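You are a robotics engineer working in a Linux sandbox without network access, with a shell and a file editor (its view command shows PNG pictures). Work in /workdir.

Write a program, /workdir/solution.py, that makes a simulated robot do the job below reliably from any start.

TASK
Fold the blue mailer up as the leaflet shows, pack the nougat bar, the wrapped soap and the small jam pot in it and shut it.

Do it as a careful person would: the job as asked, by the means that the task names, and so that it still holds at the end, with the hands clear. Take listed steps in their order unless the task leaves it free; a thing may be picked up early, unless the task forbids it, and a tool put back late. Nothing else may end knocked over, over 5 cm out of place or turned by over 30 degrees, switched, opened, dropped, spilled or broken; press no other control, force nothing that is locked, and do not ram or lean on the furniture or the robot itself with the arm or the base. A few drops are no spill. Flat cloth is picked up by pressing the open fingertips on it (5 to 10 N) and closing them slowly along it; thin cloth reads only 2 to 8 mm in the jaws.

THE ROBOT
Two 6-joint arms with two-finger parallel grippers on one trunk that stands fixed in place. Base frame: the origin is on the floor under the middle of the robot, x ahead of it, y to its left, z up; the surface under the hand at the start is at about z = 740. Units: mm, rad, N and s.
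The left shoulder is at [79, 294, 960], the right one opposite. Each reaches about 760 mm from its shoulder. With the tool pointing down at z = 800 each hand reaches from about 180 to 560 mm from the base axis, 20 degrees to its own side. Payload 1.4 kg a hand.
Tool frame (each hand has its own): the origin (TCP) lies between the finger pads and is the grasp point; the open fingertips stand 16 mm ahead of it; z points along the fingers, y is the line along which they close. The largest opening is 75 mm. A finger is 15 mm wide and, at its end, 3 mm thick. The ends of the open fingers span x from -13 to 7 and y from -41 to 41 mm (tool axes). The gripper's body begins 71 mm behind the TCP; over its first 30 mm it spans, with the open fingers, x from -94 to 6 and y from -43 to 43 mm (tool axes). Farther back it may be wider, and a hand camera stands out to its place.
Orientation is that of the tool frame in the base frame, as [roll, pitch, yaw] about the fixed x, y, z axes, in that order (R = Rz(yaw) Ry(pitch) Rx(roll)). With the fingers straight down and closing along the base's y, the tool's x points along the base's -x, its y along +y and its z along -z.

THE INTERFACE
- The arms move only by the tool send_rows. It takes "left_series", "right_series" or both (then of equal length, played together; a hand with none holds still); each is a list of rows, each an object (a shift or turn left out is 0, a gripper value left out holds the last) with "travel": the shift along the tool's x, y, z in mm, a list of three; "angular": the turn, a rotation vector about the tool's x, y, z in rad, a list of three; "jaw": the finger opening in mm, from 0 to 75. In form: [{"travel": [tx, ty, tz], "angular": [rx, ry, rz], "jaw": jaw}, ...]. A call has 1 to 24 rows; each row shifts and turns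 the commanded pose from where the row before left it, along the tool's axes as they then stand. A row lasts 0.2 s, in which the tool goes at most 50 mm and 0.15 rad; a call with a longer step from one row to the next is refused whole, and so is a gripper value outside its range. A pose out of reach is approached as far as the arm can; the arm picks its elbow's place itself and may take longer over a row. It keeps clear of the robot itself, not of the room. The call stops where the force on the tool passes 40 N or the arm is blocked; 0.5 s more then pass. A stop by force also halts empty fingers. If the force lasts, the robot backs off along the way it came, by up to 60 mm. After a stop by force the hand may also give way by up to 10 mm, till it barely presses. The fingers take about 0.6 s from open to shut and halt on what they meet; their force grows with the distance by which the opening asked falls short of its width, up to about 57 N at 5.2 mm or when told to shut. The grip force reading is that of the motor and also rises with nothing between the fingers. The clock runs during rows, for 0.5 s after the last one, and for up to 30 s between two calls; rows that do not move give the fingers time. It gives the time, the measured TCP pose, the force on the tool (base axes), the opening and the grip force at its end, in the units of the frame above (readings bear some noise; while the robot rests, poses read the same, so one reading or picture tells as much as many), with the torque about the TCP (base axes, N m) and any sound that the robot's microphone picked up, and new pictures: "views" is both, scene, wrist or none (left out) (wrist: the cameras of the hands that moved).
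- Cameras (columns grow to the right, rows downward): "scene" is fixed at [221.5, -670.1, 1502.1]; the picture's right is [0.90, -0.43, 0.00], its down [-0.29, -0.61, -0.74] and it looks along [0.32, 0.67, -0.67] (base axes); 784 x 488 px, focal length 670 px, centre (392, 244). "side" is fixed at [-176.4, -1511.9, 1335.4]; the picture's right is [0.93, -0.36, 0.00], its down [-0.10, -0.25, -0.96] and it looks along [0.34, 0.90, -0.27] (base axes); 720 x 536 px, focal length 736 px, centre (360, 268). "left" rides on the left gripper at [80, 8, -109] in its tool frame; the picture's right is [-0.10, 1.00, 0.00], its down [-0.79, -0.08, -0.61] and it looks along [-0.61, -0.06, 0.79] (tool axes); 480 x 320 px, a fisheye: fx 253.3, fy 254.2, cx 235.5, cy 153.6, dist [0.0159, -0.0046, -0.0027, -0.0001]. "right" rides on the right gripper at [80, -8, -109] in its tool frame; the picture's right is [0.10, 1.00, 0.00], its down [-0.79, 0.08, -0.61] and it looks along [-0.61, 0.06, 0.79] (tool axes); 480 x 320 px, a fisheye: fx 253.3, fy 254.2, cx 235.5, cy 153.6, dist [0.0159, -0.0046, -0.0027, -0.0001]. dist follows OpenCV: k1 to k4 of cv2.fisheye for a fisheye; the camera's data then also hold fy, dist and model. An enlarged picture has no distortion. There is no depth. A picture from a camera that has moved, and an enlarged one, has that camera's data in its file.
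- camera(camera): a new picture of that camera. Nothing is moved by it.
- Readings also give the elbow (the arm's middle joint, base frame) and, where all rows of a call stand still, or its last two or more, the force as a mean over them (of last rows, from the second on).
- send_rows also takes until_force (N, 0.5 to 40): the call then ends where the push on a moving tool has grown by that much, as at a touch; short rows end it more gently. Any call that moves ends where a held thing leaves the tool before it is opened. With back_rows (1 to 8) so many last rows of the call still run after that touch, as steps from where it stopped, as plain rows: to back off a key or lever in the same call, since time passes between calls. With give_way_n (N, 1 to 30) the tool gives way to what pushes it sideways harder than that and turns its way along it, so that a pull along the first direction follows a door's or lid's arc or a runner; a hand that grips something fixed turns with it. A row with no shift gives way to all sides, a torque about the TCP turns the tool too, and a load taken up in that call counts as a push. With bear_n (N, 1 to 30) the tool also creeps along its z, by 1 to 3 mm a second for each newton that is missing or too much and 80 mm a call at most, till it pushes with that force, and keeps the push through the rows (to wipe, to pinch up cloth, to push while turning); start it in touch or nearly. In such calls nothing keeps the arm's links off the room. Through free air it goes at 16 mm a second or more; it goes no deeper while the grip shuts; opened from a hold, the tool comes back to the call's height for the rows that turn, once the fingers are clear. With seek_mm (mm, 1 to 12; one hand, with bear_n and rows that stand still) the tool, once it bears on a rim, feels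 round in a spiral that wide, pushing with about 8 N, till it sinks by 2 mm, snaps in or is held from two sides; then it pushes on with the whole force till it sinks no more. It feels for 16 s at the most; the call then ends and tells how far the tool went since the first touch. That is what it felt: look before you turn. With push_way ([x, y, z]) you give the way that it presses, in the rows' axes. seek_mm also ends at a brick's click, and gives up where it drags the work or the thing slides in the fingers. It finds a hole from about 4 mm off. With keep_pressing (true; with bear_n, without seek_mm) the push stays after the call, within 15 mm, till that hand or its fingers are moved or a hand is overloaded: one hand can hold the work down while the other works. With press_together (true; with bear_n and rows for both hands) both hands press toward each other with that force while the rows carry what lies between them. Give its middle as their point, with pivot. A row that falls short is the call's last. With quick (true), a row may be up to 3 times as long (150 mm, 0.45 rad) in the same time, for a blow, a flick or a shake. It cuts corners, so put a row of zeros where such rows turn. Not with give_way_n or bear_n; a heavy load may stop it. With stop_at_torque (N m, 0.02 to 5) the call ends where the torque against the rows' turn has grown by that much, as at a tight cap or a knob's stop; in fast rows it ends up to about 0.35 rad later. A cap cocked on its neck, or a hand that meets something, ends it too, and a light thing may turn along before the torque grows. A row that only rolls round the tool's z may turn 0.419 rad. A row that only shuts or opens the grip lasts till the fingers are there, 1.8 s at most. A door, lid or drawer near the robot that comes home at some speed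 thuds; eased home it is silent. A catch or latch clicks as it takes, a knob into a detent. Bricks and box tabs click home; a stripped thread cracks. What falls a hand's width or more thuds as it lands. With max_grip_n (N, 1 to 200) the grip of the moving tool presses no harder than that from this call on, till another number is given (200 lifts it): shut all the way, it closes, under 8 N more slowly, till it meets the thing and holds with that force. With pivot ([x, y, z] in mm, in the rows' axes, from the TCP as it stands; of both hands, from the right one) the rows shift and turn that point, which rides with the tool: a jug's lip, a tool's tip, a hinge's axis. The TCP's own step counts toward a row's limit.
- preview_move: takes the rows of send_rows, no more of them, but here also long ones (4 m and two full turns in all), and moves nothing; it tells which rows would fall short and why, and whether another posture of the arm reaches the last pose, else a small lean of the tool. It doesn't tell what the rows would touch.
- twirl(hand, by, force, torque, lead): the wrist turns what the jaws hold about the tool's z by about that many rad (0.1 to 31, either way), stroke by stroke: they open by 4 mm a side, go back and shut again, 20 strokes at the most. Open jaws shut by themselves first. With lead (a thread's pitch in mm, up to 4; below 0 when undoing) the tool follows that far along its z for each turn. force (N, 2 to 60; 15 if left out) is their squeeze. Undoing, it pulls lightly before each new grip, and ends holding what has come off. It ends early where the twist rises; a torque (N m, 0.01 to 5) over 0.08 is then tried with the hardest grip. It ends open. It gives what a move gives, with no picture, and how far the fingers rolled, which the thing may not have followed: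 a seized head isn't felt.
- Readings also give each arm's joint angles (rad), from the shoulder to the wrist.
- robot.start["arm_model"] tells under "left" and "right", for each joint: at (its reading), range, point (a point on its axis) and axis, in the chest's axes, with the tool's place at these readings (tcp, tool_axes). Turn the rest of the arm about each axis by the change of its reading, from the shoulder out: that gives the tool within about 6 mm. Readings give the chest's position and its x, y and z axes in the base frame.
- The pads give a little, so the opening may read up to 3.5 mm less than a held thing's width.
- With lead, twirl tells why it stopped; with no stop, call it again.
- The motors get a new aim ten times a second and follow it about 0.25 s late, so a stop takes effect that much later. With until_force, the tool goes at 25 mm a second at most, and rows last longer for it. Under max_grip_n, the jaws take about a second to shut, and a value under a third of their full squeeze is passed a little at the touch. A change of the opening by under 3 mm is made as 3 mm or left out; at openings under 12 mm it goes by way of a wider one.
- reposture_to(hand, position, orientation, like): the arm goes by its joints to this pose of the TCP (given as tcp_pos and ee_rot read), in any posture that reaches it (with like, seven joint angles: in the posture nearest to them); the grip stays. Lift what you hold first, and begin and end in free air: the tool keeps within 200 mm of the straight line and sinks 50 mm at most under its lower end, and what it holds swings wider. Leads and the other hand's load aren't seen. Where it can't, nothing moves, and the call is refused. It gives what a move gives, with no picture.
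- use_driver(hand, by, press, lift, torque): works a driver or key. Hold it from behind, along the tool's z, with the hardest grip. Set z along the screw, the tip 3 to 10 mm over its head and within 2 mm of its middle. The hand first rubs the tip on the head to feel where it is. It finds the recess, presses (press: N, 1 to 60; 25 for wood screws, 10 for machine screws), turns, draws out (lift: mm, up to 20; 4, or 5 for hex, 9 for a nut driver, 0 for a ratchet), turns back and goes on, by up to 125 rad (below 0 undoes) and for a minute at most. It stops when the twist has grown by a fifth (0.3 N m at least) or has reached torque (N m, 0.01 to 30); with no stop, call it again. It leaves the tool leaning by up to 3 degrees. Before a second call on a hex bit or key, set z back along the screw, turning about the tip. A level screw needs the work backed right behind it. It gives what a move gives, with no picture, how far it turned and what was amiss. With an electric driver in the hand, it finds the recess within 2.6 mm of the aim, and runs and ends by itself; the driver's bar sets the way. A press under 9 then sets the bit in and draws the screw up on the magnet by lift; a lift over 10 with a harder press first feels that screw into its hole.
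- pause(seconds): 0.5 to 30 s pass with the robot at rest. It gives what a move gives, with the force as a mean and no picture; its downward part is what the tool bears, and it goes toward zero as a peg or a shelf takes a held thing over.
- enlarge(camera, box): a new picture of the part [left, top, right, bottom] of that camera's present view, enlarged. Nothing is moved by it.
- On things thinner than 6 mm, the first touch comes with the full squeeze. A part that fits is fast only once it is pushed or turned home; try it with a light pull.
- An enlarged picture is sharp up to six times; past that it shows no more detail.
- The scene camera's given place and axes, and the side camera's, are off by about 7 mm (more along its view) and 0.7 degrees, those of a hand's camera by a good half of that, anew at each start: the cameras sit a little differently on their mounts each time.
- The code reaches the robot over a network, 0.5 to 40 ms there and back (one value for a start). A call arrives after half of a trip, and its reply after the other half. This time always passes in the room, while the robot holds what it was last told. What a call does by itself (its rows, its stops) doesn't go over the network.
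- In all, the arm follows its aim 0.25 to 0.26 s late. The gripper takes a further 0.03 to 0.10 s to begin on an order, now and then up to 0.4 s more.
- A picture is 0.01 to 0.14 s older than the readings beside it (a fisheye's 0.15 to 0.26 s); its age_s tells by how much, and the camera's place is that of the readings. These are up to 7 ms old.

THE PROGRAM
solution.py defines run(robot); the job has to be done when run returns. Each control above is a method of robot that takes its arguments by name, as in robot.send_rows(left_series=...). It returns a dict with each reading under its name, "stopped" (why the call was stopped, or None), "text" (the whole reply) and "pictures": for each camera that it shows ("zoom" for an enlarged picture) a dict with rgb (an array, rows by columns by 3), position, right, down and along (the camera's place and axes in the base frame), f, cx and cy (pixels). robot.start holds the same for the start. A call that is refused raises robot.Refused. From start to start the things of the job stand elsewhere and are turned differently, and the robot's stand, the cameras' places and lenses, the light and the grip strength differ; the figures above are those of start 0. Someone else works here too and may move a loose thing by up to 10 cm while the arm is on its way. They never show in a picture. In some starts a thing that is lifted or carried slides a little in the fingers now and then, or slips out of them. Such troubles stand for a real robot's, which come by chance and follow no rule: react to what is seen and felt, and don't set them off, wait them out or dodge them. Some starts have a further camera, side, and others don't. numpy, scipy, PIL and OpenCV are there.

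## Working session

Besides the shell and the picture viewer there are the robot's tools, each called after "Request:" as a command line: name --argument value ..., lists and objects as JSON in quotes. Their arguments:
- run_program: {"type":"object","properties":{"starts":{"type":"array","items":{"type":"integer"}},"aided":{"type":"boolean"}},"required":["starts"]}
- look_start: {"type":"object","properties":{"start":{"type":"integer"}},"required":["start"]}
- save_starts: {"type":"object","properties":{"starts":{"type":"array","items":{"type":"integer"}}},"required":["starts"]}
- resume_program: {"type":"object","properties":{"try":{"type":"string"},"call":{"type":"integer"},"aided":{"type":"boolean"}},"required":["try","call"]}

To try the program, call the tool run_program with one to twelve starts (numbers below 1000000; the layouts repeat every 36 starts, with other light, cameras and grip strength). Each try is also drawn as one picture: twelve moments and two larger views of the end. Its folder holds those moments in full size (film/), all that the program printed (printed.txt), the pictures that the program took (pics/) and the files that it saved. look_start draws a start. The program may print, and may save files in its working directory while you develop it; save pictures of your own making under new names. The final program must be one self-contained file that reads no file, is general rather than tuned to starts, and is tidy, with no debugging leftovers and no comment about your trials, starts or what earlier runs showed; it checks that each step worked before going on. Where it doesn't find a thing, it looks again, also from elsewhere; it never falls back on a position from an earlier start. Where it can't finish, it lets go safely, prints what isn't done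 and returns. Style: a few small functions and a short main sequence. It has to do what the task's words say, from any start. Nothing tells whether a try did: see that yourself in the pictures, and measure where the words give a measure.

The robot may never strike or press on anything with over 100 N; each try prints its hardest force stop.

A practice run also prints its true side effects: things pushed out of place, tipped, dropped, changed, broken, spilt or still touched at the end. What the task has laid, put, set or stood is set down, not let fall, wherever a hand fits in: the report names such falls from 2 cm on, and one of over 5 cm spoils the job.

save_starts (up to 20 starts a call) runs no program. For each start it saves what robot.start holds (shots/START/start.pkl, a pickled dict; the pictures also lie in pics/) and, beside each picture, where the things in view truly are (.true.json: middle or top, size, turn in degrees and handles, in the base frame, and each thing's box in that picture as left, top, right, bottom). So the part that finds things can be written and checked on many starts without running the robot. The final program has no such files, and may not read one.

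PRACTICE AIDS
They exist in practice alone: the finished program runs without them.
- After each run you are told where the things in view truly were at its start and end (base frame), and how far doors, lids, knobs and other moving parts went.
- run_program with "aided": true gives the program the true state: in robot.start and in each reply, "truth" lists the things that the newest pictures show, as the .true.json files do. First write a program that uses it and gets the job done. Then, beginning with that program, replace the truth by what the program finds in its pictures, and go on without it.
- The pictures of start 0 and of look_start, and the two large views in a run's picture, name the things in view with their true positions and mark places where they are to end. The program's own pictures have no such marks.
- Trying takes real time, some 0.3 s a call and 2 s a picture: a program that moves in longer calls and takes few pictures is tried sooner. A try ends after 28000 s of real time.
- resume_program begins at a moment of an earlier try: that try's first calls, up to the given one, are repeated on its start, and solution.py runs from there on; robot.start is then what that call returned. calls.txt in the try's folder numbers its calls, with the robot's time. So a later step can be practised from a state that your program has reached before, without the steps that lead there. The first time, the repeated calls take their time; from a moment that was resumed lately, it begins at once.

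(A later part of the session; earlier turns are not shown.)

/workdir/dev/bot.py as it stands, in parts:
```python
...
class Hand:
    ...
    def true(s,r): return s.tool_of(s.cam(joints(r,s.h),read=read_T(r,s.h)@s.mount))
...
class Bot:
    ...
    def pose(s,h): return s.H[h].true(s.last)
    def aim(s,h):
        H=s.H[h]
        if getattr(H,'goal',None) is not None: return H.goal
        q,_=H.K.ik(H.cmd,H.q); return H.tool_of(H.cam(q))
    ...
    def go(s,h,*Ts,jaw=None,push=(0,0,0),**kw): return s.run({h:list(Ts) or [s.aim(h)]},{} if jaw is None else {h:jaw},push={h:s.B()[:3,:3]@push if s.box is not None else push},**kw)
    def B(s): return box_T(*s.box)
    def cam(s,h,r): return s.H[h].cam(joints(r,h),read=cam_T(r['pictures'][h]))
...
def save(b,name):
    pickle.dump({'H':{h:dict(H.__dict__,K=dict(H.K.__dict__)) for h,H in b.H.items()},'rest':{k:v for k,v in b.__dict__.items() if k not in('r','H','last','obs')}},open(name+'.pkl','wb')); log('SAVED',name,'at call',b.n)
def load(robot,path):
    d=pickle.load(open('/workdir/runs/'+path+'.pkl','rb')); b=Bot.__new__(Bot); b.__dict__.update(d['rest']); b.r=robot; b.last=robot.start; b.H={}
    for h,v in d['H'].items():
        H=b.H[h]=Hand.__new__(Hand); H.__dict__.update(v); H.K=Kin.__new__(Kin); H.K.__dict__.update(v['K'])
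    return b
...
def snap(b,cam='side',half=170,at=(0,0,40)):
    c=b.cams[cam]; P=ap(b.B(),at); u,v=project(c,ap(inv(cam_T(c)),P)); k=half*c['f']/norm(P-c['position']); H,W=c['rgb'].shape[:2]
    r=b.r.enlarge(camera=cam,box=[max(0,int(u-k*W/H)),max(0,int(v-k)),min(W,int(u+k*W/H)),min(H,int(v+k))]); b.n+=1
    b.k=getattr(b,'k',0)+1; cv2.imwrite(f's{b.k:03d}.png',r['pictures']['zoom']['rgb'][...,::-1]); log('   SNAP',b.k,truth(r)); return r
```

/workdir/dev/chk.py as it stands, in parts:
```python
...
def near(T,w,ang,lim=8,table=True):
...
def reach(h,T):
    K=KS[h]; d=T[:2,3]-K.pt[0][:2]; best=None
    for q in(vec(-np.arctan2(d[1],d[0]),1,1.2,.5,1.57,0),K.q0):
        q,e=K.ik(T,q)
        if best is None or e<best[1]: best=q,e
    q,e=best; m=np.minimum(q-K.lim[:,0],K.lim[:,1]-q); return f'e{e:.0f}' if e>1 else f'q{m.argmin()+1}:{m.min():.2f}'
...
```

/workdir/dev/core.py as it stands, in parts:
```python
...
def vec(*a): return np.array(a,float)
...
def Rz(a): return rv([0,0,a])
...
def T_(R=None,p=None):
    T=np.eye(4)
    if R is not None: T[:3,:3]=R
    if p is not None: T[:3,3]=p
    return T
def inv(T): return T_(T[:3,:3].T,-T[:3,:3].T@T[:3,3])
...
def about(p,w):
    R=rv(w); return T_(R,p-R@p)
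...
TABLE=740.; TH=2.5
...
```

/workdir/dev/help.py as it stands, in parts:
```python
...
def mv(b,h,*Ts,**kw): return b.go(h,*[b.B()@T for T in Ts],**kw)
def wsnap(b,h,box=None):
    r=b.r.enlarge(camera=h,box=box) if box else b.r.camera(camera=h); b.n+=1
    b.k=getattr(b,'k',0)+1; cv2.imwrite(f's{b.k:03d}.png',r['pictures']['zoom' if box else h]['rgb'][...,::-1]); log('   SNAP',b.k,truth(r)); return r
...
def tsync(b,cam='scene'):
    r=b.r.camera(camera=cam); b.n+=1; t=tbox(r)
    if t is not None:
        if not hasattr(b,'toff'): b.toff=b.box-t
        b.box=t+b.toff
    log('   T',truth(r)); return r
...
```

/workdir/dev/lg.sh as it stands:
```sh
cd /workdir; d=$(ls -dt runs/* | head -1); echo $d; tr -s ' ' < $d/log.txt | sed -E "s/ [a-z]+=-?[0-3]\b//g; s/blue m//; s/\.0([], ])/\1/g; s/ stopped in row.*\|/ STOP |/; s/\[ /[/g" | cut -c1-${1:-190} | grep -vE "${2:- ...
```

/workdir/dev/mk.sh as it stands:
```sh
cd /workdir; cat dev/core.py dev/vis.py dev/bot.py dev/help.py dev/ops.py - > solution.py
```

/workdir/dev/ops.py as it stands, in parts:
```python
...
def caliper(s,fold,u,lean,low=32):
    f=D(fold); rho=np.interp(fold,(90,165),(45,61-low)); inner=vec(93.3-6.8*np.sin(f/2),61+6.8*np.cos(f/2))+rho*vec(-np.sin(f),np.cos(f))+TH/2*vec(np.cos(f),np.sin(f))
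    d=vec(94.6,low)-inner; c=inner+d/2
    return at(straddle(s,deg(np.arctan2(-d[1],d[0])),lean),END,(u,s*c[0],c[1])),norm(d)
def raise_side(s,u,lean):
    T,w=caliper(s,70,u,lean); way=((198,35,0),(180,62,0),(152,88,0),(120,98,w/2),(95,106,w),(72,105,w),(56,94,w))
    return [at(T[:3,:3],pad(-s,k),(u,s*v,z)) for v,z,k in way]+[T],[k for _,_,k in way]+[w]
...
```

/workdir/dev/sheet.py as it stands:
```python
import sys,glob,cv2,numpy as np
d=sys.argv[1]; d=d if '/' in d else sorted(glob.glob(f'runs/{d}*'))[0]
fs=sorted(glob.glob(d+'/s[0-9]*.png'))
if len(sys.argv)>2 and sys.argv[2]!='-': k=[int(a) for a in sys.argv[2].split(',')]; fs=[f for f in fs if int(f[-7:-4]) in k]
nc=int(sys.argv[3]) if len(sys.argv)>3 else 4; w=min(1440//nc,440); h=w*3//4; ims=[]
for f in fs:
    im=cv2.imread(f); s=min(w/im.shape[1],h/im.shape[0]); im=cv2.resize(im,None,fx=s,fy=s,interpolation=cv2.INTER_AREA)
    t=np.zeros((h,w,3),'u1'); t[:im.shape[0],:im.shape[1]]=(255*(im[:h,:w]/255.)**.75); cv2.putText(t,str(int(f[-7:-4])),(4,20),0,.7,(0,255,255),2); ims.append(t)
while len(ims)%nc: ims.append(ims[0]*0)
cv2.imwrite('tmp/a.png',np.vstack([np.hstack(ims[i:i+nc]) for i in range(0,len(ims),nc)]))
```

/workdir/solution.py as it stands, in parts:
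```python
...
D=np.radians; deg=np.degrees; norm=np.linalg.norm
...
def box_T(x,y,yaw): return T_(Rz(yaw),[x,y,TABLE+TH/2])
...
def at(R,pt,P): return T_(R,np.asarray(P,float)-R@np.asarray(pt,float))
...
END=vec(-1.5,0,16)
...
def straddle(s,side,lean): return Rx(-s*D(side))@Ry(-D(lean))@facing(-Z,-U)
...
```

View /workdir/start0/pics/000_scene.png

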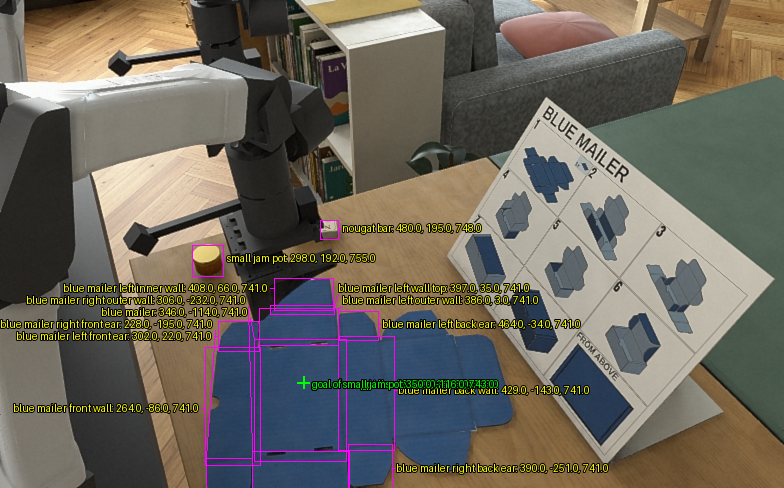

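```bash
cd /workdir; cat dev/vis.py; ls tmp; cat shots/1/pics/000_scene.true.json 2>/dev/null | head -c 3500; ls shots/1 shots/1/pics
```

```text
OUT_N,OUT_P,OUT_D=outline()
def smooth(c,s=.6): return cv2.GaussianBlur(c['rgb'].astype('f4'),(0,0),s)
def blueness(f): return (f[...,2]-f[...,0])/(f.sum(-1)+30)
def gn(res,x,n=3):
    for _ in range(n):
        r=res(x); J=np.stack([(res(x+1e-2*d)-r)/1e-2 for d in np.eye(len(x))],1)
        x=x-np.linalg.lstsq(J,r,rcond=None)[0]
    return x,J.T@J
def top_view(c,T,x0,y0,w,h,px,z=TABLE+TH):
    x,y=np.meshgrid(x0+px*np.arange(w),y0+px*np.arange(h))
    Pc=ap(inv(T),np.stack([x,y,0*x+z],-1)); uv=project(c,Pc); H,W=c['rgb'].shape[:2]
    ok=(Pc[...,2]>.3*norm(Pc,axis=-1))&(uv[...,0]>1)&(uv[...,0]<W-1)&(uv[...,1]>1)&(uv[...,1]<H-1)
    return sample(smooth(c),uv),ok
def find_blank(views,yaws,near=None):
    px=5.; x0,y0=(-150,-850) if near is None else (near[0]-400,near[1]-400); w,h=(240,300) if near is None else (161,161)
    ev=np.zeros((h,w),'f4')
    for c,T in views:
        f,ok=top_view(c,T,x0,y0,w,h,px); b=blueness(f); ev+=ok*((b>.1)*1.-(b<-.08))
    best=(-1e9,)
    for a in yaws:
        t=np.zeros((133,133),'u1')
        for _,_,_,poly in PANELS.values(): cv2.fillPoly(t,[np.round((np.array(poly)@Rz(a)[:2,:2].T/px+66)*16).astype('i4')],1,shift=4)
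        t=2.*t-cv2.dilate(t,np.ones((9,9),'u1'))
        m=cv2.matchTemplate(ev,t.astype('f4'),cv2.TM_CCORR); j,i=np.unravel_index(m.argmax(),m.shape)
        best=max(best,(m[j,i]/(t>0).sum(),x0+px*(i+66),y0+px*(j+66),a))
    return best
def edge_search(c,f,uv,n,rng):
    H,W=f.shape[:2]; s=np.arange(-rng-3,rng+3.01,.5); U=uv[:,None]+n[:,None]*s[None,:,None]
    F=sample(f,U); b=blueness(F); ok=(U[...,0]>2)&(U[...,0]<W-2)&(U[...,1]>2)&(U[...,1]<H-2)
    g=np.where((b[:,:-12]>.08)&(b[:,12:]<-.05)&ok[:,:-12]&ok[:,12:],b[:,4:-8]-b[:,8:-4],0); k=g.argmax(1)
    d=F[...,2]-F[...,0]; seg=np.take_along_axis(d,k[:,None]+np.arange(13),1)
    fr=np.clip((seg-seg[:,-1:])/(seg[:,:1]-seg[:,-1:]+1e-6),0,1)
    return uv+n*(s[k]+.5*(fr.sum(1)-.5))[:,None],g.max(1)>.05
def nudge(T,x): return T@T_(rv(x[:3]/200),x[3:6])
def fit_flat(c,T,ranges=(16,10,6,4,3,3)):
    f=smooth(c); z=np.full((len(OUT_P),1),TH/2); P=np.c_[OUT_P,z]
    for rng in ranges:
        pr=lambda Q,T=T:project(c,ap(inv(T),Q))
        uv=pr(P); n=(pr(np.c_[OUT_P+OUT_D[:,::-1]*[1,-1],z])-uv)[:,::-1]*[1,-1]; n/=norm(n,axis=1)[:,None]+1e-9
        n*=np.sign(((pr(np.c_[OUT_P+OUT_D,z])-uv)*n).sum(1))[:,None]
        tgt,g=edge_search(c,f,uv,n,rng)
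        if g.sum()<40: return None
        err=lambda x:((pr(P[g],nudge(T,x))-tgt[g])*n[g]).sum(1)
        x=np.zeros(6)
        for _ in range(4):
            w=1/np.sqrt(1+(err(x)/max(.4,rng/6))**2); x,Hs=gn(lambda x:np.r_[w*err(x),x*.01],x,1)
        e=abs(err(x)); T=nudge(T,x)
    return (T,Hs) if np.median(e)<.5 else None
a.png
air.py
b.png
body.py
body2.py
cal1.pkl
cal14.pkl
cal25.pkl
fing.py
geo.py
k.py
lay.pkl
lay.py
m0.png
m1.png
m2.png
mont.py
rect.py
room.py
tops.py
{"time_s": 0.0, "things": [{"name": "blue mailer", "centre": [357.0, -116.0, 741.0], "size": [186.0, 113.0, 3.0], "yaw": -90.0, "tilt": 0, "foot_top_z": [740.0, 743.0], "box": [370, 252, 457, 315]}, {"name": "nougat bar", "centre": [606.0, 113.0, 748.0], "size": [85.0, 30.0, 17.0], "yaw": 103.0, "tilt": 0, "foot_top_z": [740.0, 757.0], "box": [227, 296, 260, 332]}, {"name": "blue mailer inside", "top": [361.0, -116.0, 743.0], "size": [142.0, 86.0], "yaw": -90.0}, {"name": "wrapped soap", "centre": [484.0, 109.0, 750.0], "size": [58.0, 40.0, 20.0], "yaw": -23.0, "tilt": 0, "foot_top_z": [740.0, 760.0], "box": [285, 312, 323, 343]}, {"name": "small jam pot", "centre": [332.0, 160.0, 755.0], "size": [45.0, 45.0, 30.0], "yaw": -97.0, "tilt": 0, "foot_top_z": [740.0, 770.0], "box": [357, 349, 385, 381]}, {"name": "blue mailer front wall", "centre": [270.0, -116.0, 741.0], "moves": "turns", "axis": [0.01, 1.0, 0.0], "pivot": [301.0, -116.0, 741.0], "now": 0.0, "shut_open": [90.0, 0.0], "box": [427, 264, 486, 322]}, {"name": "blue mailer right front ear", "centre": [271.0, -231.0, 741.0], "handles": [[274.0, -250.0, 741.0]], "moves": "turns", "axis": [-1.0, 0.01, 0.0], "pivot": [269.0, -206.0, 741.0], "now": -0.0, "shut_open": [90.0, 0.0], "box": [459, 253, 487, 270]}, {"name": "blue mailer right outer wall",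 "centre": [356.0, -240.0, 741.0], "moves": "turns", "axis": [-1.0, 0.01, 0.0], "pivot": [356.0, -210.0, 741.0], "now": -0.0, "shut_open": [90.0, 0.0], "box": [407, 239, 467, 264]}, {"name": "blue mailer left front ear", "centre": [272.0, -1.0, 741.0], "handles": [[276.0, 19.0, 741.0]], "moves": "turns", "axis": [1.0, -0.01, 0.0], "pivot": [270.0, -26.0, 741.0], "now": -0.0, "shut_open": [90.0, 0.0], "box": [419, 313, 458, 336]}, {"name": "blue mailer back wall", "centre": [444.0, -117.0, 741.0], "moves": "turns", "axis": [-0.01, -1.0, 0.0], "pivot": [414.0, -117.0, 741.0], "now": -0.0, "shut_open": [90.0, 0.0], "box": [342, 248, 406, 299]}, {"name": "blue mailer left outer wall", "centre": [358.0, 8.0, 741.0], "moves": "turns", "axis": [1.0, -0.01, 0.0], "pivot": [358.0, -23.0, 741.0], "now": -0.0, "shut_open": [90.0, 0.0], "box": [356, 300, 426, 334]}, {"name": "blue mailer right wall top", "centre": [356.0, -274.0, 741.0], "moves": "turns", "axis": [-1.0, 0.01, 0.0], "pivot": [356.0, -271.0, 741.0], "now": 0.0, "shut_open": [90.0, 0.0], "box": [419, 238, 466, 249]}, {"name": "blue mailer right back ear", "centre": [442.0, -232.0, 741.0], "handles": [[438.0, -251.0, 741.0]], "moves": "turns", "axis": [-1.0, 0.01, 0.0], "pivot": [444.0, -207.0, 741.0], "now": 0.0, "shut_open": [90.0, 0.0], "box": [386, 238, 413, 253]}, {"name": "blue mailer left wall top", "centre": [358.0, 42.0, 741.0], "moves": "turns", "axis": [1.0, -0.01, 0.0], "pivot": [358.0, 38.0, 741.0], "now": 0.0, "shut_open": [90.0, 0.0], "box": [357, 318, 413, 335]}, {"name": "blue mailer right inner wall", "centre": [356.0, -307.0, 741.0], "handles": [[356.0, -330.0, 741.0]], "moves": "turns", "axis": [-1.0, 0.01, 0.0], "pivot": [356.0, -277.0, 741.0], "now": 0.0, "shut_open": [90.0, 0.0], "box": [420, 226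, 473, 248]}, {"name": "blue mailer left back ear", "centre": [443.0, -2.0, 741.0], "handles": [[440.0, 18.0, 741.0]], "moves": "turns", "axis": [1.0, -0.01, 0.0], "pivot": [445.0, -27.0, 741.0], "now": 0.0, "shut_open": [90.0, 0.0], "box": [338, 292, 370, 314]}]}shots/1:
pics
start.pkl

shots/1/pics:
000_left.json
000_left.png
000_left.true.json
000_right.json
000_right.png
000_right.true.json
000_scene.json
000_scene.png
000_scene.true.json
000_side.json
000_side.png
000_side.true.json
```

```bash
cd /workdir; cat solution.py | sed -n '/^def run/,$p'; cat > tmp/c1.py <<'E'
exec(open('/workdir/dev/chk.py').read())
A=dict(front=90,back=90,fearL=90,fearR=90,bearL=90,bearR=90,lid=-5)
B=box_T(396,-278,D(-11))
for lean in(25,32,38,45):
  for u,z in((12,14),(8,12),(16,16)):
    T=at(straddle(-1,0,lean),END,(u,-89.9,z)); print(lean,u,z,{k:v for k,v in near(T,40,A).items() if 'ear' not in k},reach('right',B@T))
E
python3 tmp/c1.py; head -c 1500 runs/034_start1/log.txt
```

```text
def run(robot):
    b=load(robot,'033_start1/notch'); tsync(b); h='right'; s=-1; N=inv(b.B())@b.aim('left'); L=lambda d:T_(None,[0,d,0])@N
    mv(b,'left',L(-12),push=-22*Z,step=4)
    P=back_ear(s,91,80,56,30)
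    mv(b,h,T_(None,[-30,-40,90])@P[0],P[0],P[1],jaw=0)
    mv(b,h,*P[2:],step=20)
    F,W=front_ear(s,20)
    mv(b,h,P[-4],T_(None,[-10,0,60])@P[-4],T_(None,[0,-10,50])@F[0],F[0],jaw=[0,0,44,44])
    mv(b,h,*F[1:],jaw=W[1:],step=20); mv(b,h,T_(None,[0,0,.6])@F[-1],T_(None,[0,0,1.2])@F[-1],T_(None,[0,0,1.8])@F[-1],jaw=0,max_grip_n=20); snap(b)
    mv(b,h,F[-2],F[-3],F[-4],T_(None,[0,0,60])@F[-4],jaw=44,max_grip_n=200); tsync(b); save(b,'ears')
    u=-12; lean=20; P,W=raise_side(s,u,lean); tip=lambda v,z:at(P[0][:3,:3],END,(u,s*v,z))
    mv(b,h,tip(200,130),tip(240,60),tip(240,9),jaw=0)
    mv(b,'left',L(8),push=-18*Z,step=4)
    mv(b,h,tip(205,9),step=20); mv(b,'left',L(-14),push=-24*Z,step=5)
    mv(b,h,*P[:5],jaw=W[:5],step=25); mv(b,h,*P[5:],jaw=W[5:],step=15); snap(b); save(b,'roll')
    for fs in((90,105,120),(135,150),(165,180)):
        Ts,ws=zip(*[caliper(s,f,u,lean) for f in fs]); mv(b,h,*Ts,jaw=ws); snap(b)
    mv(b,h,T_(None,[0,0,-1.5])@Ts[-1],jaw=0); snap(b); wsnap(b,h); save(b,'click')
25 12 14 {'f+:base': 8, 'g+:lid': -3, 'f-:outerR': 8, 'g-:wingR': -4, 'body:lid': -8, 'body:wingR': -8} q3:0.69
25 8 12 {'f+:base': 6, 'g+:lid': -1, 'f-:outerR': 7, 'g-:wingR': 0, 'body:lid': -5, 'body:wingR': -5} q3:0.67
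25 16 16 {'g+:lid': -5, 'g-:wingR': -4, 'body:lid': -11, 'body:wingR': -11} q3:0.71
32 12 14 {'f+:base': 7, 'g+:lid': 7, 'f-:outerR': 7, 'g-:wingR': 7, 'body:lid': 2, 'body:wingR': 2} q3:0.55
32 8 12 {'f+:base': 6, 'f-:outerR': 6, 'body:lid': 5, 'body:wingR': 5} q3:0.54
32 16 16 {'g+:lid': 4, 'g-:wingR': 4, 'body:lid': -1, 'body:wingR': -1} q3:0.57
38 12 14 {'f+:base': 7, 'f-:outerR': 6} q3:0.44
38 8 12 {'f+:base': 5, 'g+:front': 8, 'f-:outerR': 5, 'body:front': 8} q3:0.43
38 16 16 {'f-:outerR': 8, 'body:lid': 8, 'body:wingR': 8} q3:0.46
45 12 14 {'f+:base': 6, 'g+:front': 7, 'f-:outerR': 7, 'body:front': 2} q3:0.33
45 8 12 {'f+:base': 4, 'g+:front': 4, 'f-:outerR': 5, 'body:front': -2} q3:0.31
45 16 16 {'f+:base': 7, 'body:front': 7} q3:0.34
   T lfe=86 lbe=93 low=1 lwt=1 fw=90 bw=92 rfe=-3 liw=1 l=-2 blue m[396.0, -278.0, 741.0] yaw-101.0 tilt0
134 r 198.2 to [  70.6 -123.4   31.5] err [ 0.2 -1.6 -2.4] F [ 3.7 -4.2 -2.5] w 0.0   | rbe=2 lfe=86 lbe=93 low=1 row=1 lwt=1 fw=90 blue m[396.0, -278.0, 742.0] yaw-101.0 tilt0
135 r 201.8 to [ 44.7 -50.5  31.1] err [-3.  -1.1 -2.5] F [-3.1 -1.3  1.2] w 0.0   | rbe=163 lfe=86 lbe=93 bw=92 low=1 row=1 lwt=1 l=-2 fw=90 blue m[396.0, -278.0, 742.0] yaw-101.0 tilt0
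   SNAP 20 rbe=163 lfe=86 lbe=93 bw=92 low=1 row=1 lwt=1 l=-2 fw=90 blue m[396.0, -278.0, 742.0] yaw-101.0 tilt0
138 r 209.0 to [ -76.5 -110.6   35.8] err [ 0.2  0.  -0.3] F [-0.2  1.   2.4] w 0.0   | rfe=-3 lfe=86 lbe=93 low=1 lwt=1 row=1 fw=90 bw=92 rbe=83 blue m[396.0, -278.0, 742.0] yaw-101.0 tilt0
139 r 212.4 to [-40.2 -65.3  35.8] err [ 5.6 -2.3 -1. ] F [ 3.1 -1.1 -0.5] w 0.0   | rfe=165 lfe=85 lbe=92 low=1 fw=90 rbe=83 lwt=1 bw=92 blue m[397.0, -278.0, 741.0] yaw-100.0 tilt0
   SNAP 21 rfe=165 lfe=85 lbe=92 low=1 fw=90 rbe=83 lwt=1 bw=92 blue m[397.0, -278.0, 741.0] yaw-100.0 tilt0
141 r 213.6 to [-21.5 -76.2 105.8] err [-1.5 -1.4 -2.9] F [-3.2  0.3 -1.6] w 0.0   | lfe=85 lbe=92 low=1 lwt=1 rfe=85 fw=90 bw=92 rbe=83 l=-2 blue m[397.0, -278.0, 742.0] yaw-100.0 tilt0
   T lfe=85 lbe=92 low=1 lwt=1 rfe=84 fw=90 bw=92 rbe=83 l=-2 blue m[397.0, -278.0, 742.0] yaw-100.0 tilt0
SAVED ears at call 142
143 r 217.4 to [  -1.5 -204.7   14.2] err [ 1.   0.1 -1. ] F [-2.9  1.9  3. ] w 60.5   | lfe=85 lbe=92 low=1 lwt=1 fw
```

```bash
cd /workdir; sed -i 's/    def B(s): return box_T(\*s.box)/    def B(s): return s.box if s.box.ndim==2 else box_T(*s.box)/' dev/bot.py
sh dev/mk.sh <<'E'
def run(robot):
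    b=load(robot,'034_start1/ears'); tsync(b); up=lambda z,u=0,v=0:T_(None,[u,v,z])
    G=at(straddle(-1,0,38),END,(12,-89.9,14))
    mv(b,'right',up(90,-40)@G,up(50,-30)@G,jaw=44); mv(b,'right',up(2)@G,step=15)
    mv(b,'right',up(1.3)@G,up(.6)@G,G,jaw=0); snap(b)
    N=inv(b.B())@b.aim('left'); mv(b,'left',up(5)@N,up(50)@N,up(100,0,100)@N); tsync(b); snap(b); save(b,'pinch')
    G=inv(b.B())@b.pose('right'); W=T_(None,[380,-60,TABLE+60])
    b.go('right',up(60)@b.B()@G,W@G,step=25); b.box=W; snap(b,half=220); save(b,'air')
    s=1; h='left'; u=-12; lean=20; P,Wd=raise_side(s,u,lean); tip=lambda v,z:at(P[0][:3,:3],END,(u,s*v,z))
    mv(b,h,tip(250,100),tip(250,-22),tip(200,-22),jaw=0); snap(b,half=220)
    mv(b,h,*P[:3],jaw=Wd[:3],step=25); snap(b)
    mv(b,h,*P[3:5],jaw=Wd[3:5],step=20); snap(b)
    mv(b,h,*P[5:],jaw=Wd[5:],step=15); snap(b); save(b,'roll')
    for fs in((90,105,120),(135,150),(165,180)):
        Ts,ws=zip(*[caliper(s,f,u,lean) for f in fs]); mv(b,h,*Ts,jaw=ws); snap(b)
    mv(b,h,T_(None,[0,0,-1.5])@Ts[-1],jaw=0); snap(b); wsnap(b,h); save(b,'click')
E
```

```text
(no output)
```

Request:
resume_program --try "034_start1" --call 142 --aided true

```text
start 1: the program ran to its end; ended at 239 s after 27 calls; force stops 0; side effects: gift mailer right back ear is still touched; gift mailer left inner is still touched; picture: runs/037_start1/film.png
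truly, at the start (base frame, mm): blue mailer middle [357.0, -116.0, 741.0], turned -90.0 degrees; nougat bar middle [606.0, 113.0, 748.0], turned 103.0 degrees; blue mailer inside top [361.0, -116.0, 743.0], turned -90.0 degrees; wrapped soap middle [484.0, 109.0, 750.0], turned -23.0 degrees; small jam pot middle [332.0, 160.0, 755.0], turned -97.0 degrees; blue mailer front wall middle [270.0, -116.0, 741.0], turned to 0.0 degrees (shut 90.0, open 0.0); blue mailer right front ear middle [271.0, -231.0, 741.0], turned to -0.0 degrees (shut 90.0, open 0.0); blue mailer right outer wall middle [356.0, -240.0, 741.0], turned to -0.0 degrees (shut 90.0, open 0.0); blue mailer left front ear middle [272.0, -1.0, 741.0], turned to -0.0 degrees (shut 90.0, open 0.0); blue mailer back wall middle [444.0, -117.0, 741.0], turned to -0.0 degrees (shut 90.0, open 0.0); blue mailer left outer wall middle [358.0, 8.0, 741.0], turned to -0.0 degrees (shut 90.0, open 0.0); blue mailer right wall top middle [356.0, -274.0, 741.0], turned to 0.0 degrees (shut 90.0, open 0.0); blue mailer right back ear middle [442.0, -232.0, 741.0], turned to 0.0 degrees (shut 90.0, open 0.0); blue mailer left wall top middle [358.0, 42.0, 741.0], turned to 0.0 degrees (shut 90.0, open 0.0); blue mailer right inner wall middle [356.0, -307.0, 741.0], turned to 0.0 degrees (shut 90.0, open 0.0); blue mailer left back ear middle [443.0, -2.0, 741.0], turned to 0.0 degrees (shut 90.0, open 0.0)
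truly, at the end (base frame, mm): blue mailer middle [393.0, -70.0, 768.0], turned -97.0 degrees; nougat bar middle [606.0, 113.0, 748.0], turned 103.0 degrees; blue mailer inside top [396.0, -71.0, 771.0], turned -97.0 degrees; wrapped soap middle [482.0, 110.0, 750.0], turned -23.0 degrees; small jam pot middle [332.0, 160.0, 755.0], turned -97.0 degrees; blue mailer left inner wall middle [370.0, 12.0, 840.0], turned to 7.4 degrees (shut 90.0, open 0.0); blue mailer right back ear middle [408.0, -163.0, 824.0], turned to 83.5 degrees (shut 90.0, open 0.0); blue mailer left wall top middle [381.0, 37.0, 820.0], turned to 58.3 degrees (shut 90.0, open 0.0); blue mailer right outer wall middle [378.0, -193.0, 774.0], turned to 0.1 degrees (shut 90.0, open 0.0); blue mailer left outer wall middle [393.0, 31.0, 791.0], turned to 78.5 degrees (shut 90.0, open 0.0); blue mailer right front ear middle [320.0, -154.0, 787.0], turned to 83.8 degrees (shut 90.0, open 0.0); blue mailer left front ear middle [343.0, 28.0, 778.0], turned to 87.1 degrees (shut 90.0, open 0.0); blue mailer left back ear middle [430.0, 20.0, 816.0], turned to 85.8 degrees (shut 90.0, open 0.0); blue mailer right wall top middle [374.0, -227.0, 776.0], turned to -0.0 degrees (shut 90.0, open 0.0); blue mailer right lid wing middle [434.0, -174.0, 912.0], turned to 0.2 degrees (shut 90.0, open 0.0); blue mailer right inner wall middle [370.0, -260.0, 777.0], turned to -0.0 degrees (shut 90.0, open 0.0)
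truly, parts that move: blue mailer front wall turns from 90 (shut) to 0 (open) degrees: 0 at the start, 0 to 90.2 on the way, 83.2 at the end; blue mailer right front ear turns from 90 (shut) to 0 (open) degrees: -0 at the start, -3.3 to 165.1 on the way, 83.8 at the end; blue mailer right outer wall turns from 90 (shut) to 0 (open) degrees: -0 at the start, -0 to 0.8 on the way, 0.1 at the end; blue mailer left front ear turns from 90 (shut) to 0 (open) degrees: -0 at the start, -0 to 90 on the way, 87.1 at the end; blue mailer back wall turns from 90 (shut) to 0 (open) degrees: -0 at the start, -0 to 92.4 on the way, 90.7 at the end; blue mailer left outer wall turns from 90 (shut) to 0 (open) degrees: -0 at the start, -0 to 90.4 on the way, 78.5 at the end; blue mailer right wall top turns from 90 (shut) to 0 (open) degrees: 0 at the start, 0 to 0 on the way, -0 at the end; blue mailer right back ear turns from 90 (shut) to 0 (open) degrees: 0 at the start, 0 to 162.9 on the way, 83.5 at the end
```

```bash
cd /workdir; sh dev/lg.sh 230 'NOTHING'
```

```text
runs/037_start1
 T lfe=85 lbe=92 rfe=84 fw=90 bw=92 rbe=83 [397, -278, 742] yaw-100 tilt0
144 r 217.3 to [-19.2 -89.9 64.3] err [0.5 0.1 -1.5] F [-1.7 -0.5 1.8] w 44.4 | lfe=85 lbe=92 rfe=84 rbe=83 fw=90 [397, -278, 741] yaw-100 tilt0
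145 r 218.6 to [10.8 -89.9 16.3] err [-0.3 0.7 -2.2] F [-3.2 -0.7 2.9] w 44.4 | rbe=83 rfe=84 lfe=85 lbe=92 bw=92 fw=90 [397, -278, 741] yaw-100 tilt0
146 r 219.9 to [10.8 -89.9 14.3] err [0.9 -1.3 0. ] F [-1. 0.5 5.4] w 2.2 | rbe=90 rfe=90 lfe=85 lbe=92 fw=90 [397, -278, 741] yaw-100 tilt0
 SNAP 22 rbe=90 rfe=90 lfe=85 lbe=92 fw=90 [397, -278, 741] yaw-100 tilt0
148 l 221.9 to [-2.5 174. 148.8] err [3.1 -2.8 1.6] F [4.2 -1.7 -3.5] w 0 | rbe=90 rfe=90 bw=92 fw=90 [397, -278, 742] yaw-100 tilt0
 T rbe=90 rfe=90 bw=92 fw=90 [397, -278, 742] yaw-100 tilt0
 SNAP 23 rbe=90 rfe=90 bw=92 fw=90 [397, -278, 742] yaw-100 tilt0
SAVED pinch at call 150
151 r 225 to [-29.9 122.2 73.1] err [2. -21.5 -3.8] F [2.1 -9.7 -0.9] w 4.6 | rbe=91 rfe=87 l=-15 bw=91 llw=-42 lbe=86 fw=90 [406, -94, 794] yaw-108 tilt1
 SNAP 24 rbe=91 rfe=87 l=-15 bw=91 llw=-42 lbe=86 fw=90 [406, -94, 793] yaw-108 tilt1
SAVED air at call 152
153 l 228.4 to [-13.4 199.6 -21.1] err [5.4 0.3 -5. ] F [0.8 3. 1.3] w 0 | rbe=89 rfe=89 bw=91 fw=89 [384, -73, 795] yaw-93 tilt2
 SNAP 25 rbe=89 rfe=89 bw=91 fw=89 [384, -73, 795] yaw-93 tilt2
155 l 230.5 to [-13.4 151.6 88.9] err [2.9 -0.5 -5.8] F [3.1 1.9 -0.2] w 0 | rbe=88 rfe=88 liw=7 lwt=8 low=50 lfe=86 bw=91 [382, -67, 797] yaw-92 tilt1
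 SNAP 26 rbe=88 rfe=88 liw=7 lwt=8 low=50 lfe=86 bw=91 [382, -67, 797] yaw-92 tilt1
157 l 231.7 to [-13.4 118.2 81.3] err [2.5 -1. -2.1] F [-1.6 1.2 1.7] w 69.8 | rbe=92 rfe=93 liw=6 lwt=7 low=82 lfe=89 llw=-20 lbe=89 bw=91 [376, -70, 797] yaw-88 tilt1
 SNAP 27 rbe=92 rfe=93 liw=6 lwt=7 low=82 lfe=89 llw=-20 lbe=89 bw=91 [376, -70, 797] yaw-88 tilt1
159 l 233.2 to [-13.4 70.7 58.5] err [2.6 -1.2 -0.2] F [1.1 2.7 3.2] w 69.8 | lwt=41 rbe=93 liw=13 rfe=93 low=90 lfe=90 lbe=90 llw=-20 bw=91 [374, -75, 794] yaw-88 tilt2
 SNAP 28 lwt=41 rbe=93 liw=13 rfe=93 low=90 lfe=90 lbe=90 llw=-20 bw=91 [374, -75, 794] yaw-88 tilt2
SAVED roll at call 160
161 l 235.1 to [-13.4 73.8 39.9] err [4.2 -4.9 0.5] F [-3.4 4.6 1.6] w 44.2 | lwt=78 liw=9 rbe=88 rfe=86 low=90 lfe=90 lbe=90 llw=-20 fw=83 [381, -71, 785] yaw-93 tilt7
 SNAP 29 lwt=78 liw=9 rbe=88 rfe=86 low=90 lfe=90 lbe=90 llw=-20 fw=83 [381, -71, 785] yaw-93 tilt7
163 l 236.1 to [-13.4 82. 34.5] err [5.9 -5.8 2.1] F [-0.7 0.7 3.9] w 25.7 | lwt=82 rbe=87 liw=16 rfe=84 low=90 lfe=90 lbe=90 llw=-20 [381, -74, 782] yaw-94 tilt7
 SNAP 30 lwt=82 rbe=87 liw=16 rfe=84 low=90 lfe=90 lbe=90 llw=-20 [381, -74, 782] yaw-94 tilt7
165 l 237.3 to [-13.4 89.9 32.7] err [2.9 -1.4 -0.6] F [-3.2 4.6 1. ] w 9.4 | liw=8 rbe=84 lwt=57 low=82 rfe=84 lfe=87 lbe=86 [393, -71, 768] yaw-97 tilt24
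 SNAP 31 liw=8 rbe=84 lwt=57 low=82 rfe=84 lfe=87 lbe=86 [393, -71, 768] yaw-97 tilt24
167 l 238.5 to [-13.4 89.9 31.2] err [3. -1.4 0.4] F [-0.7 1.6 2.2] w 0 | liw=7 rbe=84 lwt=58 low=78 rfe=84 lfe=87 lbe=86 [393, -70, 768] yaw-97 tilt24
 SNAP 32 liw=7 rbe=84 lwt=58 low=78 rfe=84 lfe=87 lbe=86 [393, -70, 768] yaw-97 tilt24
 SNAP 33 liw=7 rbe=84 lwt=58 low=78 rfe=84 lfe=87 lbe=86 [393, -70, 768] yaw-97 tilt24
SAVED click at call 169
```

View /workdir/tmp/a.png

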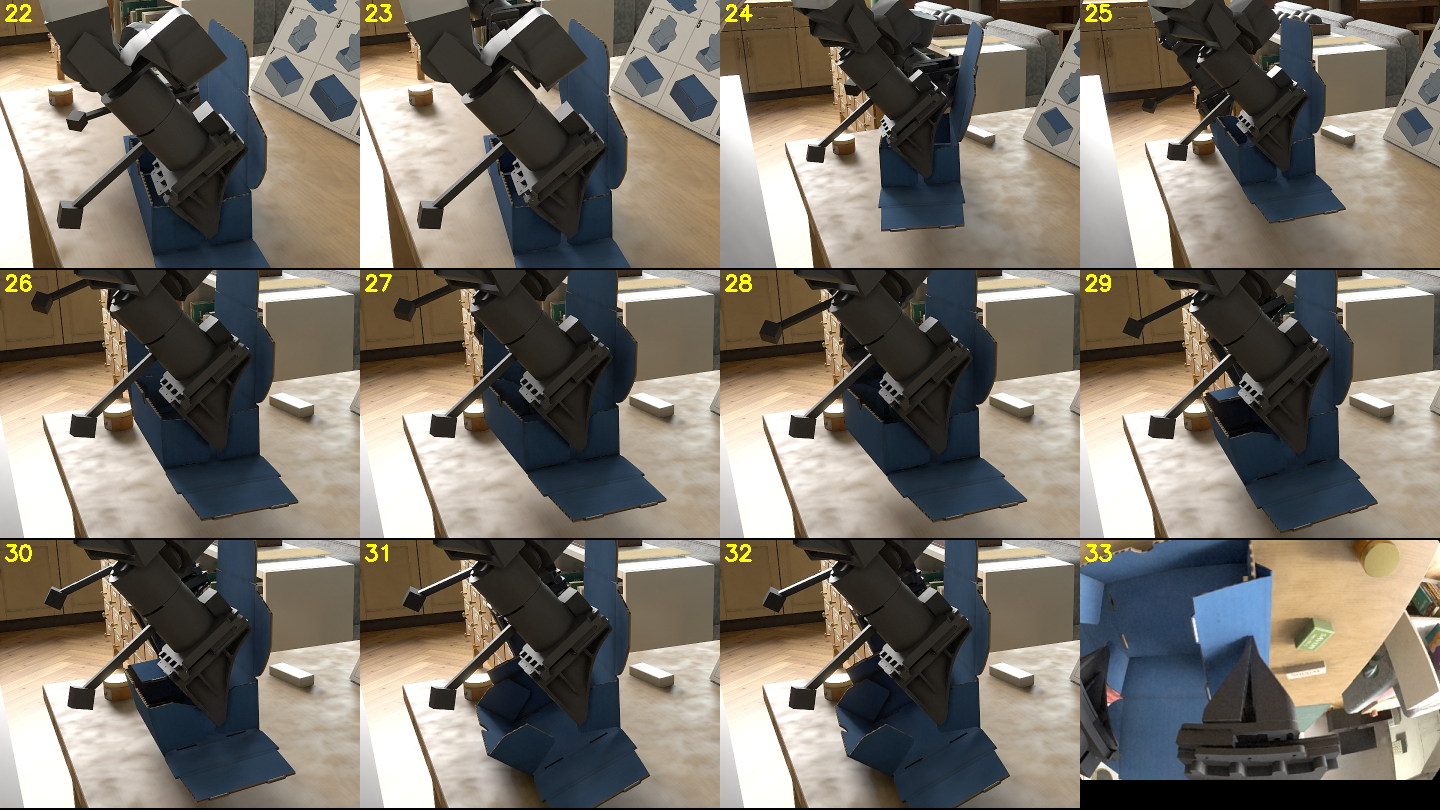

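```bash
cd /workdir; cat > tmp/lay2.py <<'E'
exec(open('/workdir/dev/chk.py').read())
im=np.full((900,800,3),255,'u1'); px=lambda p:(int(400-p[1]),int(900-p[0]))
L=[]
for k in range(36):
    th={}
    import glob
    for f in glob.glob(f'shots/{k}/pics/*.true.json'):
        for t in json.load(open(f))['things']: th[t['name']]=t
    row={n:(th[n]['centre'],th[n].get('yaw'),th[n].get('size')) for n in('blue mailer','nougat bar','wrapped soap','small jam pot') if n in th}; L.append(row)
    print(k,*[f"{n[:6]} {v[0][0]:.0f},{v[0][1]:.0f},{v[1]:.0f}" for n,v in row.items()])
    for n,col in(('nougat bar',(0,160,200)),('wrapped soap',(0,160,0)),('small jam pot',(0,0,200))):
        if n in row:
            c,a,s=row[n]; P=np.array([(x*s[0]/2,y*s[1]/2,0) for x,y in((1,1),(1,-1),(-1,-1),(-1,1))])@Rz(D(a)).T+c
            cv2.polylines(im,[np.array([px(p) for p in P])],True,col); cv2.putText(im,str(k),px(c),0,.35,col)
    cv2.putText(im,str(k),px(row['blue mailer'][0]),0,.4,(200,0,0))
for x in range(100,900,100): cv2.line(im,px((x,400)),px((x,-400)),(220,220,220)); cv2.putText(im,str(x),px((x,-360)),0,.4,(0,0,0))
for y in range(-300,400,100): cv2.line(im,px((100,y)),px((900,y)),(220,220,220)); cv2.putText(im,str(y),px((110,y)),0,.4,(0,0,0))
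cv2.imwrite('tmp/b.png',im[100:800]); pickle.dump(L,open('tmp/lay2.pkl','wb'))
E
python3 tmp/lay2.py
```

```text
0 blue m 346,-114,-109 nougat 480,195,162 wrappe 369,214,94 small  298,192,128
1 blue m 357,-116,-90 nougat 606,113,103 wrappe 484,109,-23 small  332,160,-97
2 blue m 333,-110,-89 nougat 518,203,-71 wrappe 417,172,162 small  238,189,41
3 blue m 326,-225,-81 nougat 386,136,98 wrappe 327,90,95 small  241,167,-102
4 blue m 441,-288,-115 nougat 515,36,166 wrappe 416,-19,17 small  340,20,104
5 blue m 448,-145,-76 nougat 642,175,-28 wrappe 467,172,91 small  606,101,90
6 blue m 442,-148,-97 nougat 647,109,25 wrappe 545,145,156 small  462,127,-52
7 blue m 463,-234,-98 nougat 375,46,15 wrappe 508,44,-66 small  357,123,-169
8 blue m 456,-181,-95 nougat 486,140,116 wrappe 684,50,136 small  680,146,-144
9 blue m 318,-105,-128 nougat 407,189,-56 wrappe 219,210,26 small  326,184,-81
10 blue m 474,-308,-117 nougat 711,-30,100 wrappe 497,14,66 small  417,-14,-51
11 blue m 442,-174,-101 nougat 494,120,67 wrappe 675,66,96 small  560,26,-177
12 blue m 382,-133,-85 nougat 709,197,-157 wrappe 549,117,129 small  385,209,110
13 blue m 434,-195,-101 nougat 609,118,167 wrappe 506,79,-102 small  393,58,103
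14 blue m 340,-13,-85 nougat 656,179,156 wrappe 426,208,-96 small  552,200,-74
15 blue m 395,-182,-105 nougat 430,151,-146 wrappe 596,156,19 small  519,116,-74
16 blue m 425,-99,-119 nougat 448,190,6 wrappe 566,181,-170 small  300,142,-18
17 blue m 449,-270,-117 nougat 525,37,130 wrappe 680,-16,54 small  420,53,148
18 blue m 336,-187,-70 nougat 547,151,19 wrappe 360,107,169 small  275,160,-59
19 blue m 381,-303,-71 nougat 452,-13,-91 wrappe 354,19,-147 small  553,20,0
20 blue m 453,-168,-74 nougat 361,110,152 wrappe 556,84,-143 small  401,185,-101
21 blue m 482,-168,-59 nougat 624,104,9 wrappe 482,64,-88 small  396,137,-25
22 blue m 390,-164,-57 nougat 546,125,122 wrappe 418,125,22 small  300,171,-115
23 blue m 476,-27,-123 nougat 618,273,-73 wrappe 621,179,69 small  426,239,30
24 blue m 468,-321,-71 nougat 713,8,112 wrappe 512,6,34 small  486,124,117
25 blue m 378,-53,-72 nougat 436,246,-145 wrappe 343,228,-178 small  263,235,93
26 blue m 363,-165,-90 nougat 685,118,179 wrappe 355,151,-17 small  492,150,-62
27 blue m 424,-146,-40 nougat 572,187,148 wrappe 340,123,9 small  447,122,-174
28 blue m 446,-189,-73 nougat 519,48,-75 wrappe 701,28,-56 small  445,53,-178
29 blue m 480,-230,-83 nougat 700,3,-179 wrappe 390,33,-30 small  517,113,152
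30 blue m 416,-180,-72 nougat 581,104,-57 wrappe 493,86,-165 small  389,103,106
31 blue m 470,-162,-65 nougat 624,239,172 wrappe 580,126,-58 small  476,186,5
32 blue m 352,-162,-102 nougat 567,146,-50 wrappe 366,173,-132 small  274,244,48
33 blue m 352,-233,-112 nougat 465,32,20 wrappe 586,8,45 small  321,22,31
34 blue m 350,-266,-77 nougat 335,14,176 wrappe 580,0,98 small  492,96,-47
35 blue m 425,-181,-101 nougat 761,147,-63 wrappe 453,91,-162 small  591,83,-2
```

View /workdir/tmp/b.png

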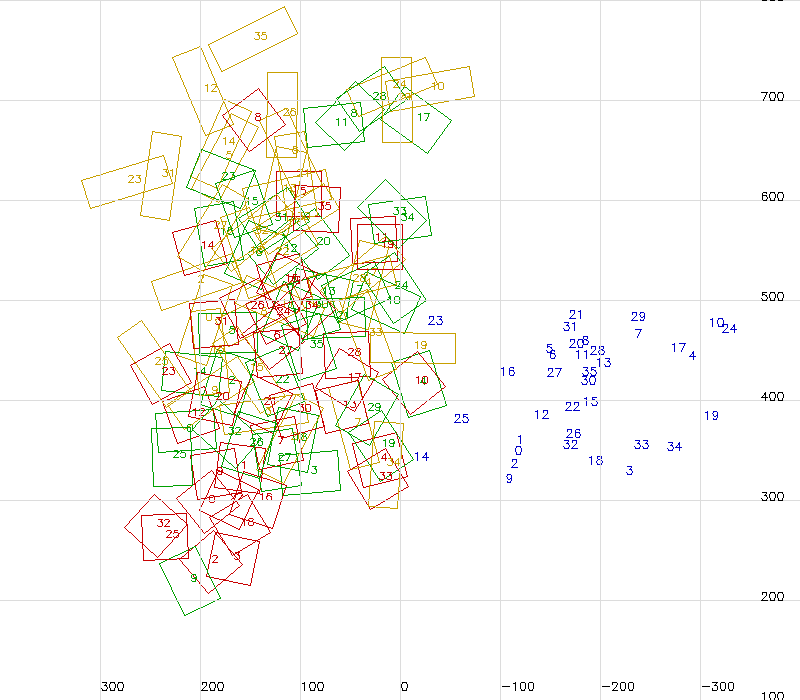

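```bash
cd /workdir; python3 -c "
import cv2,numpy as np
a=[cv2.imread(f'runs/037_start1/s0{k}.png') for k in(25,28,29)]; print(a[0].shape)
a=[cv2.resize(x[x.shape[0]//3:,x.shape[1]//4:x.shape[1]*7//8],None,fx=1.1,fy=1.1) for x in a]
cv2.imwrite('tmp/b.png',np.hstack(a))"
```

```text
(536, 720, 3)
```

View /workdir/tmp/b.png

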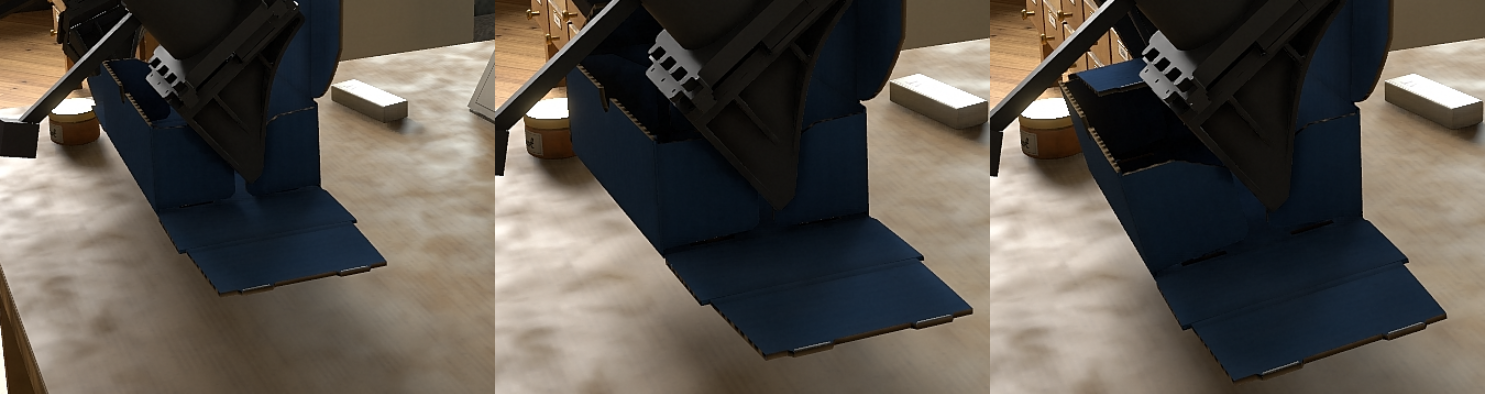

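```bash
cd /workdir; sh dev/mk.sh <<'E'
def run(robot):
    b=load(robot,'034_start1/ears'); tsync(b); up=lambda z,u=0,v=0:T_(None,[u,v,z])
    G=at(straddle(-1,0,38),END,(7,-89.9,11))
    mv(b,'right',up(90,-40)@G,up(53,-30)@G,jaw=44); mv(b,'right',up(3)@G,step=15)
    mv(b,'right',up(2)@G,up(1)@G,G,jaw=0)
    s=1; h='left'; u=-4; lean=30; P,Wd=raise_side(s,u,lean); tip=lambda v,z:at(P[0][:3,:3],END,(u,s*v,z))
    N=inv(b.B())@b.aim('left'); W=box_T(385,-175,D(-25))
    b.go('left',b.B()@up(5)@N,b.B()@up(50)@N,b.B()@up(80,-20,80)@N,W@tip(260,130),W@tip(260,55)); tsync(b); save(b,'pinch')
    G=inv(b.B())@b.pose('right'); K=up(25)@about(vec(0,-93.3,0),D(14)*U)
    b.go('right',b.B()@K@G,W@K@G,step=25); b.box=W
    mv(b,h,tip(190,55)); snap(b,half=220)
    b.run({'left':[W@P[1]],'right':[W@G]},step=15); mv(b,'right',G,push=-5*Z)
    mv(b,h,*P[2:5],jaw=Wd[2:5],step=20); snap(b)
    mv(b,h,*P[5:],jaw=Wd[5:],step=15); snap(b); save(b,'roll')
    for fs in((90,105,120),(135,150),(165,180)):
        Ts,ws=zip(*[caliper(s,f,u,lean) for f in fs]); mv(b,h,*Ts,jaw=ws); snap(b); wsnap(b,h)
    mv(b,h,T_(None,[0,0,-1.5])@Ts[-1],jaw=0); snap(b); wsnap(b,h); save(b,'click')
E
```

```text
(no output)
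```

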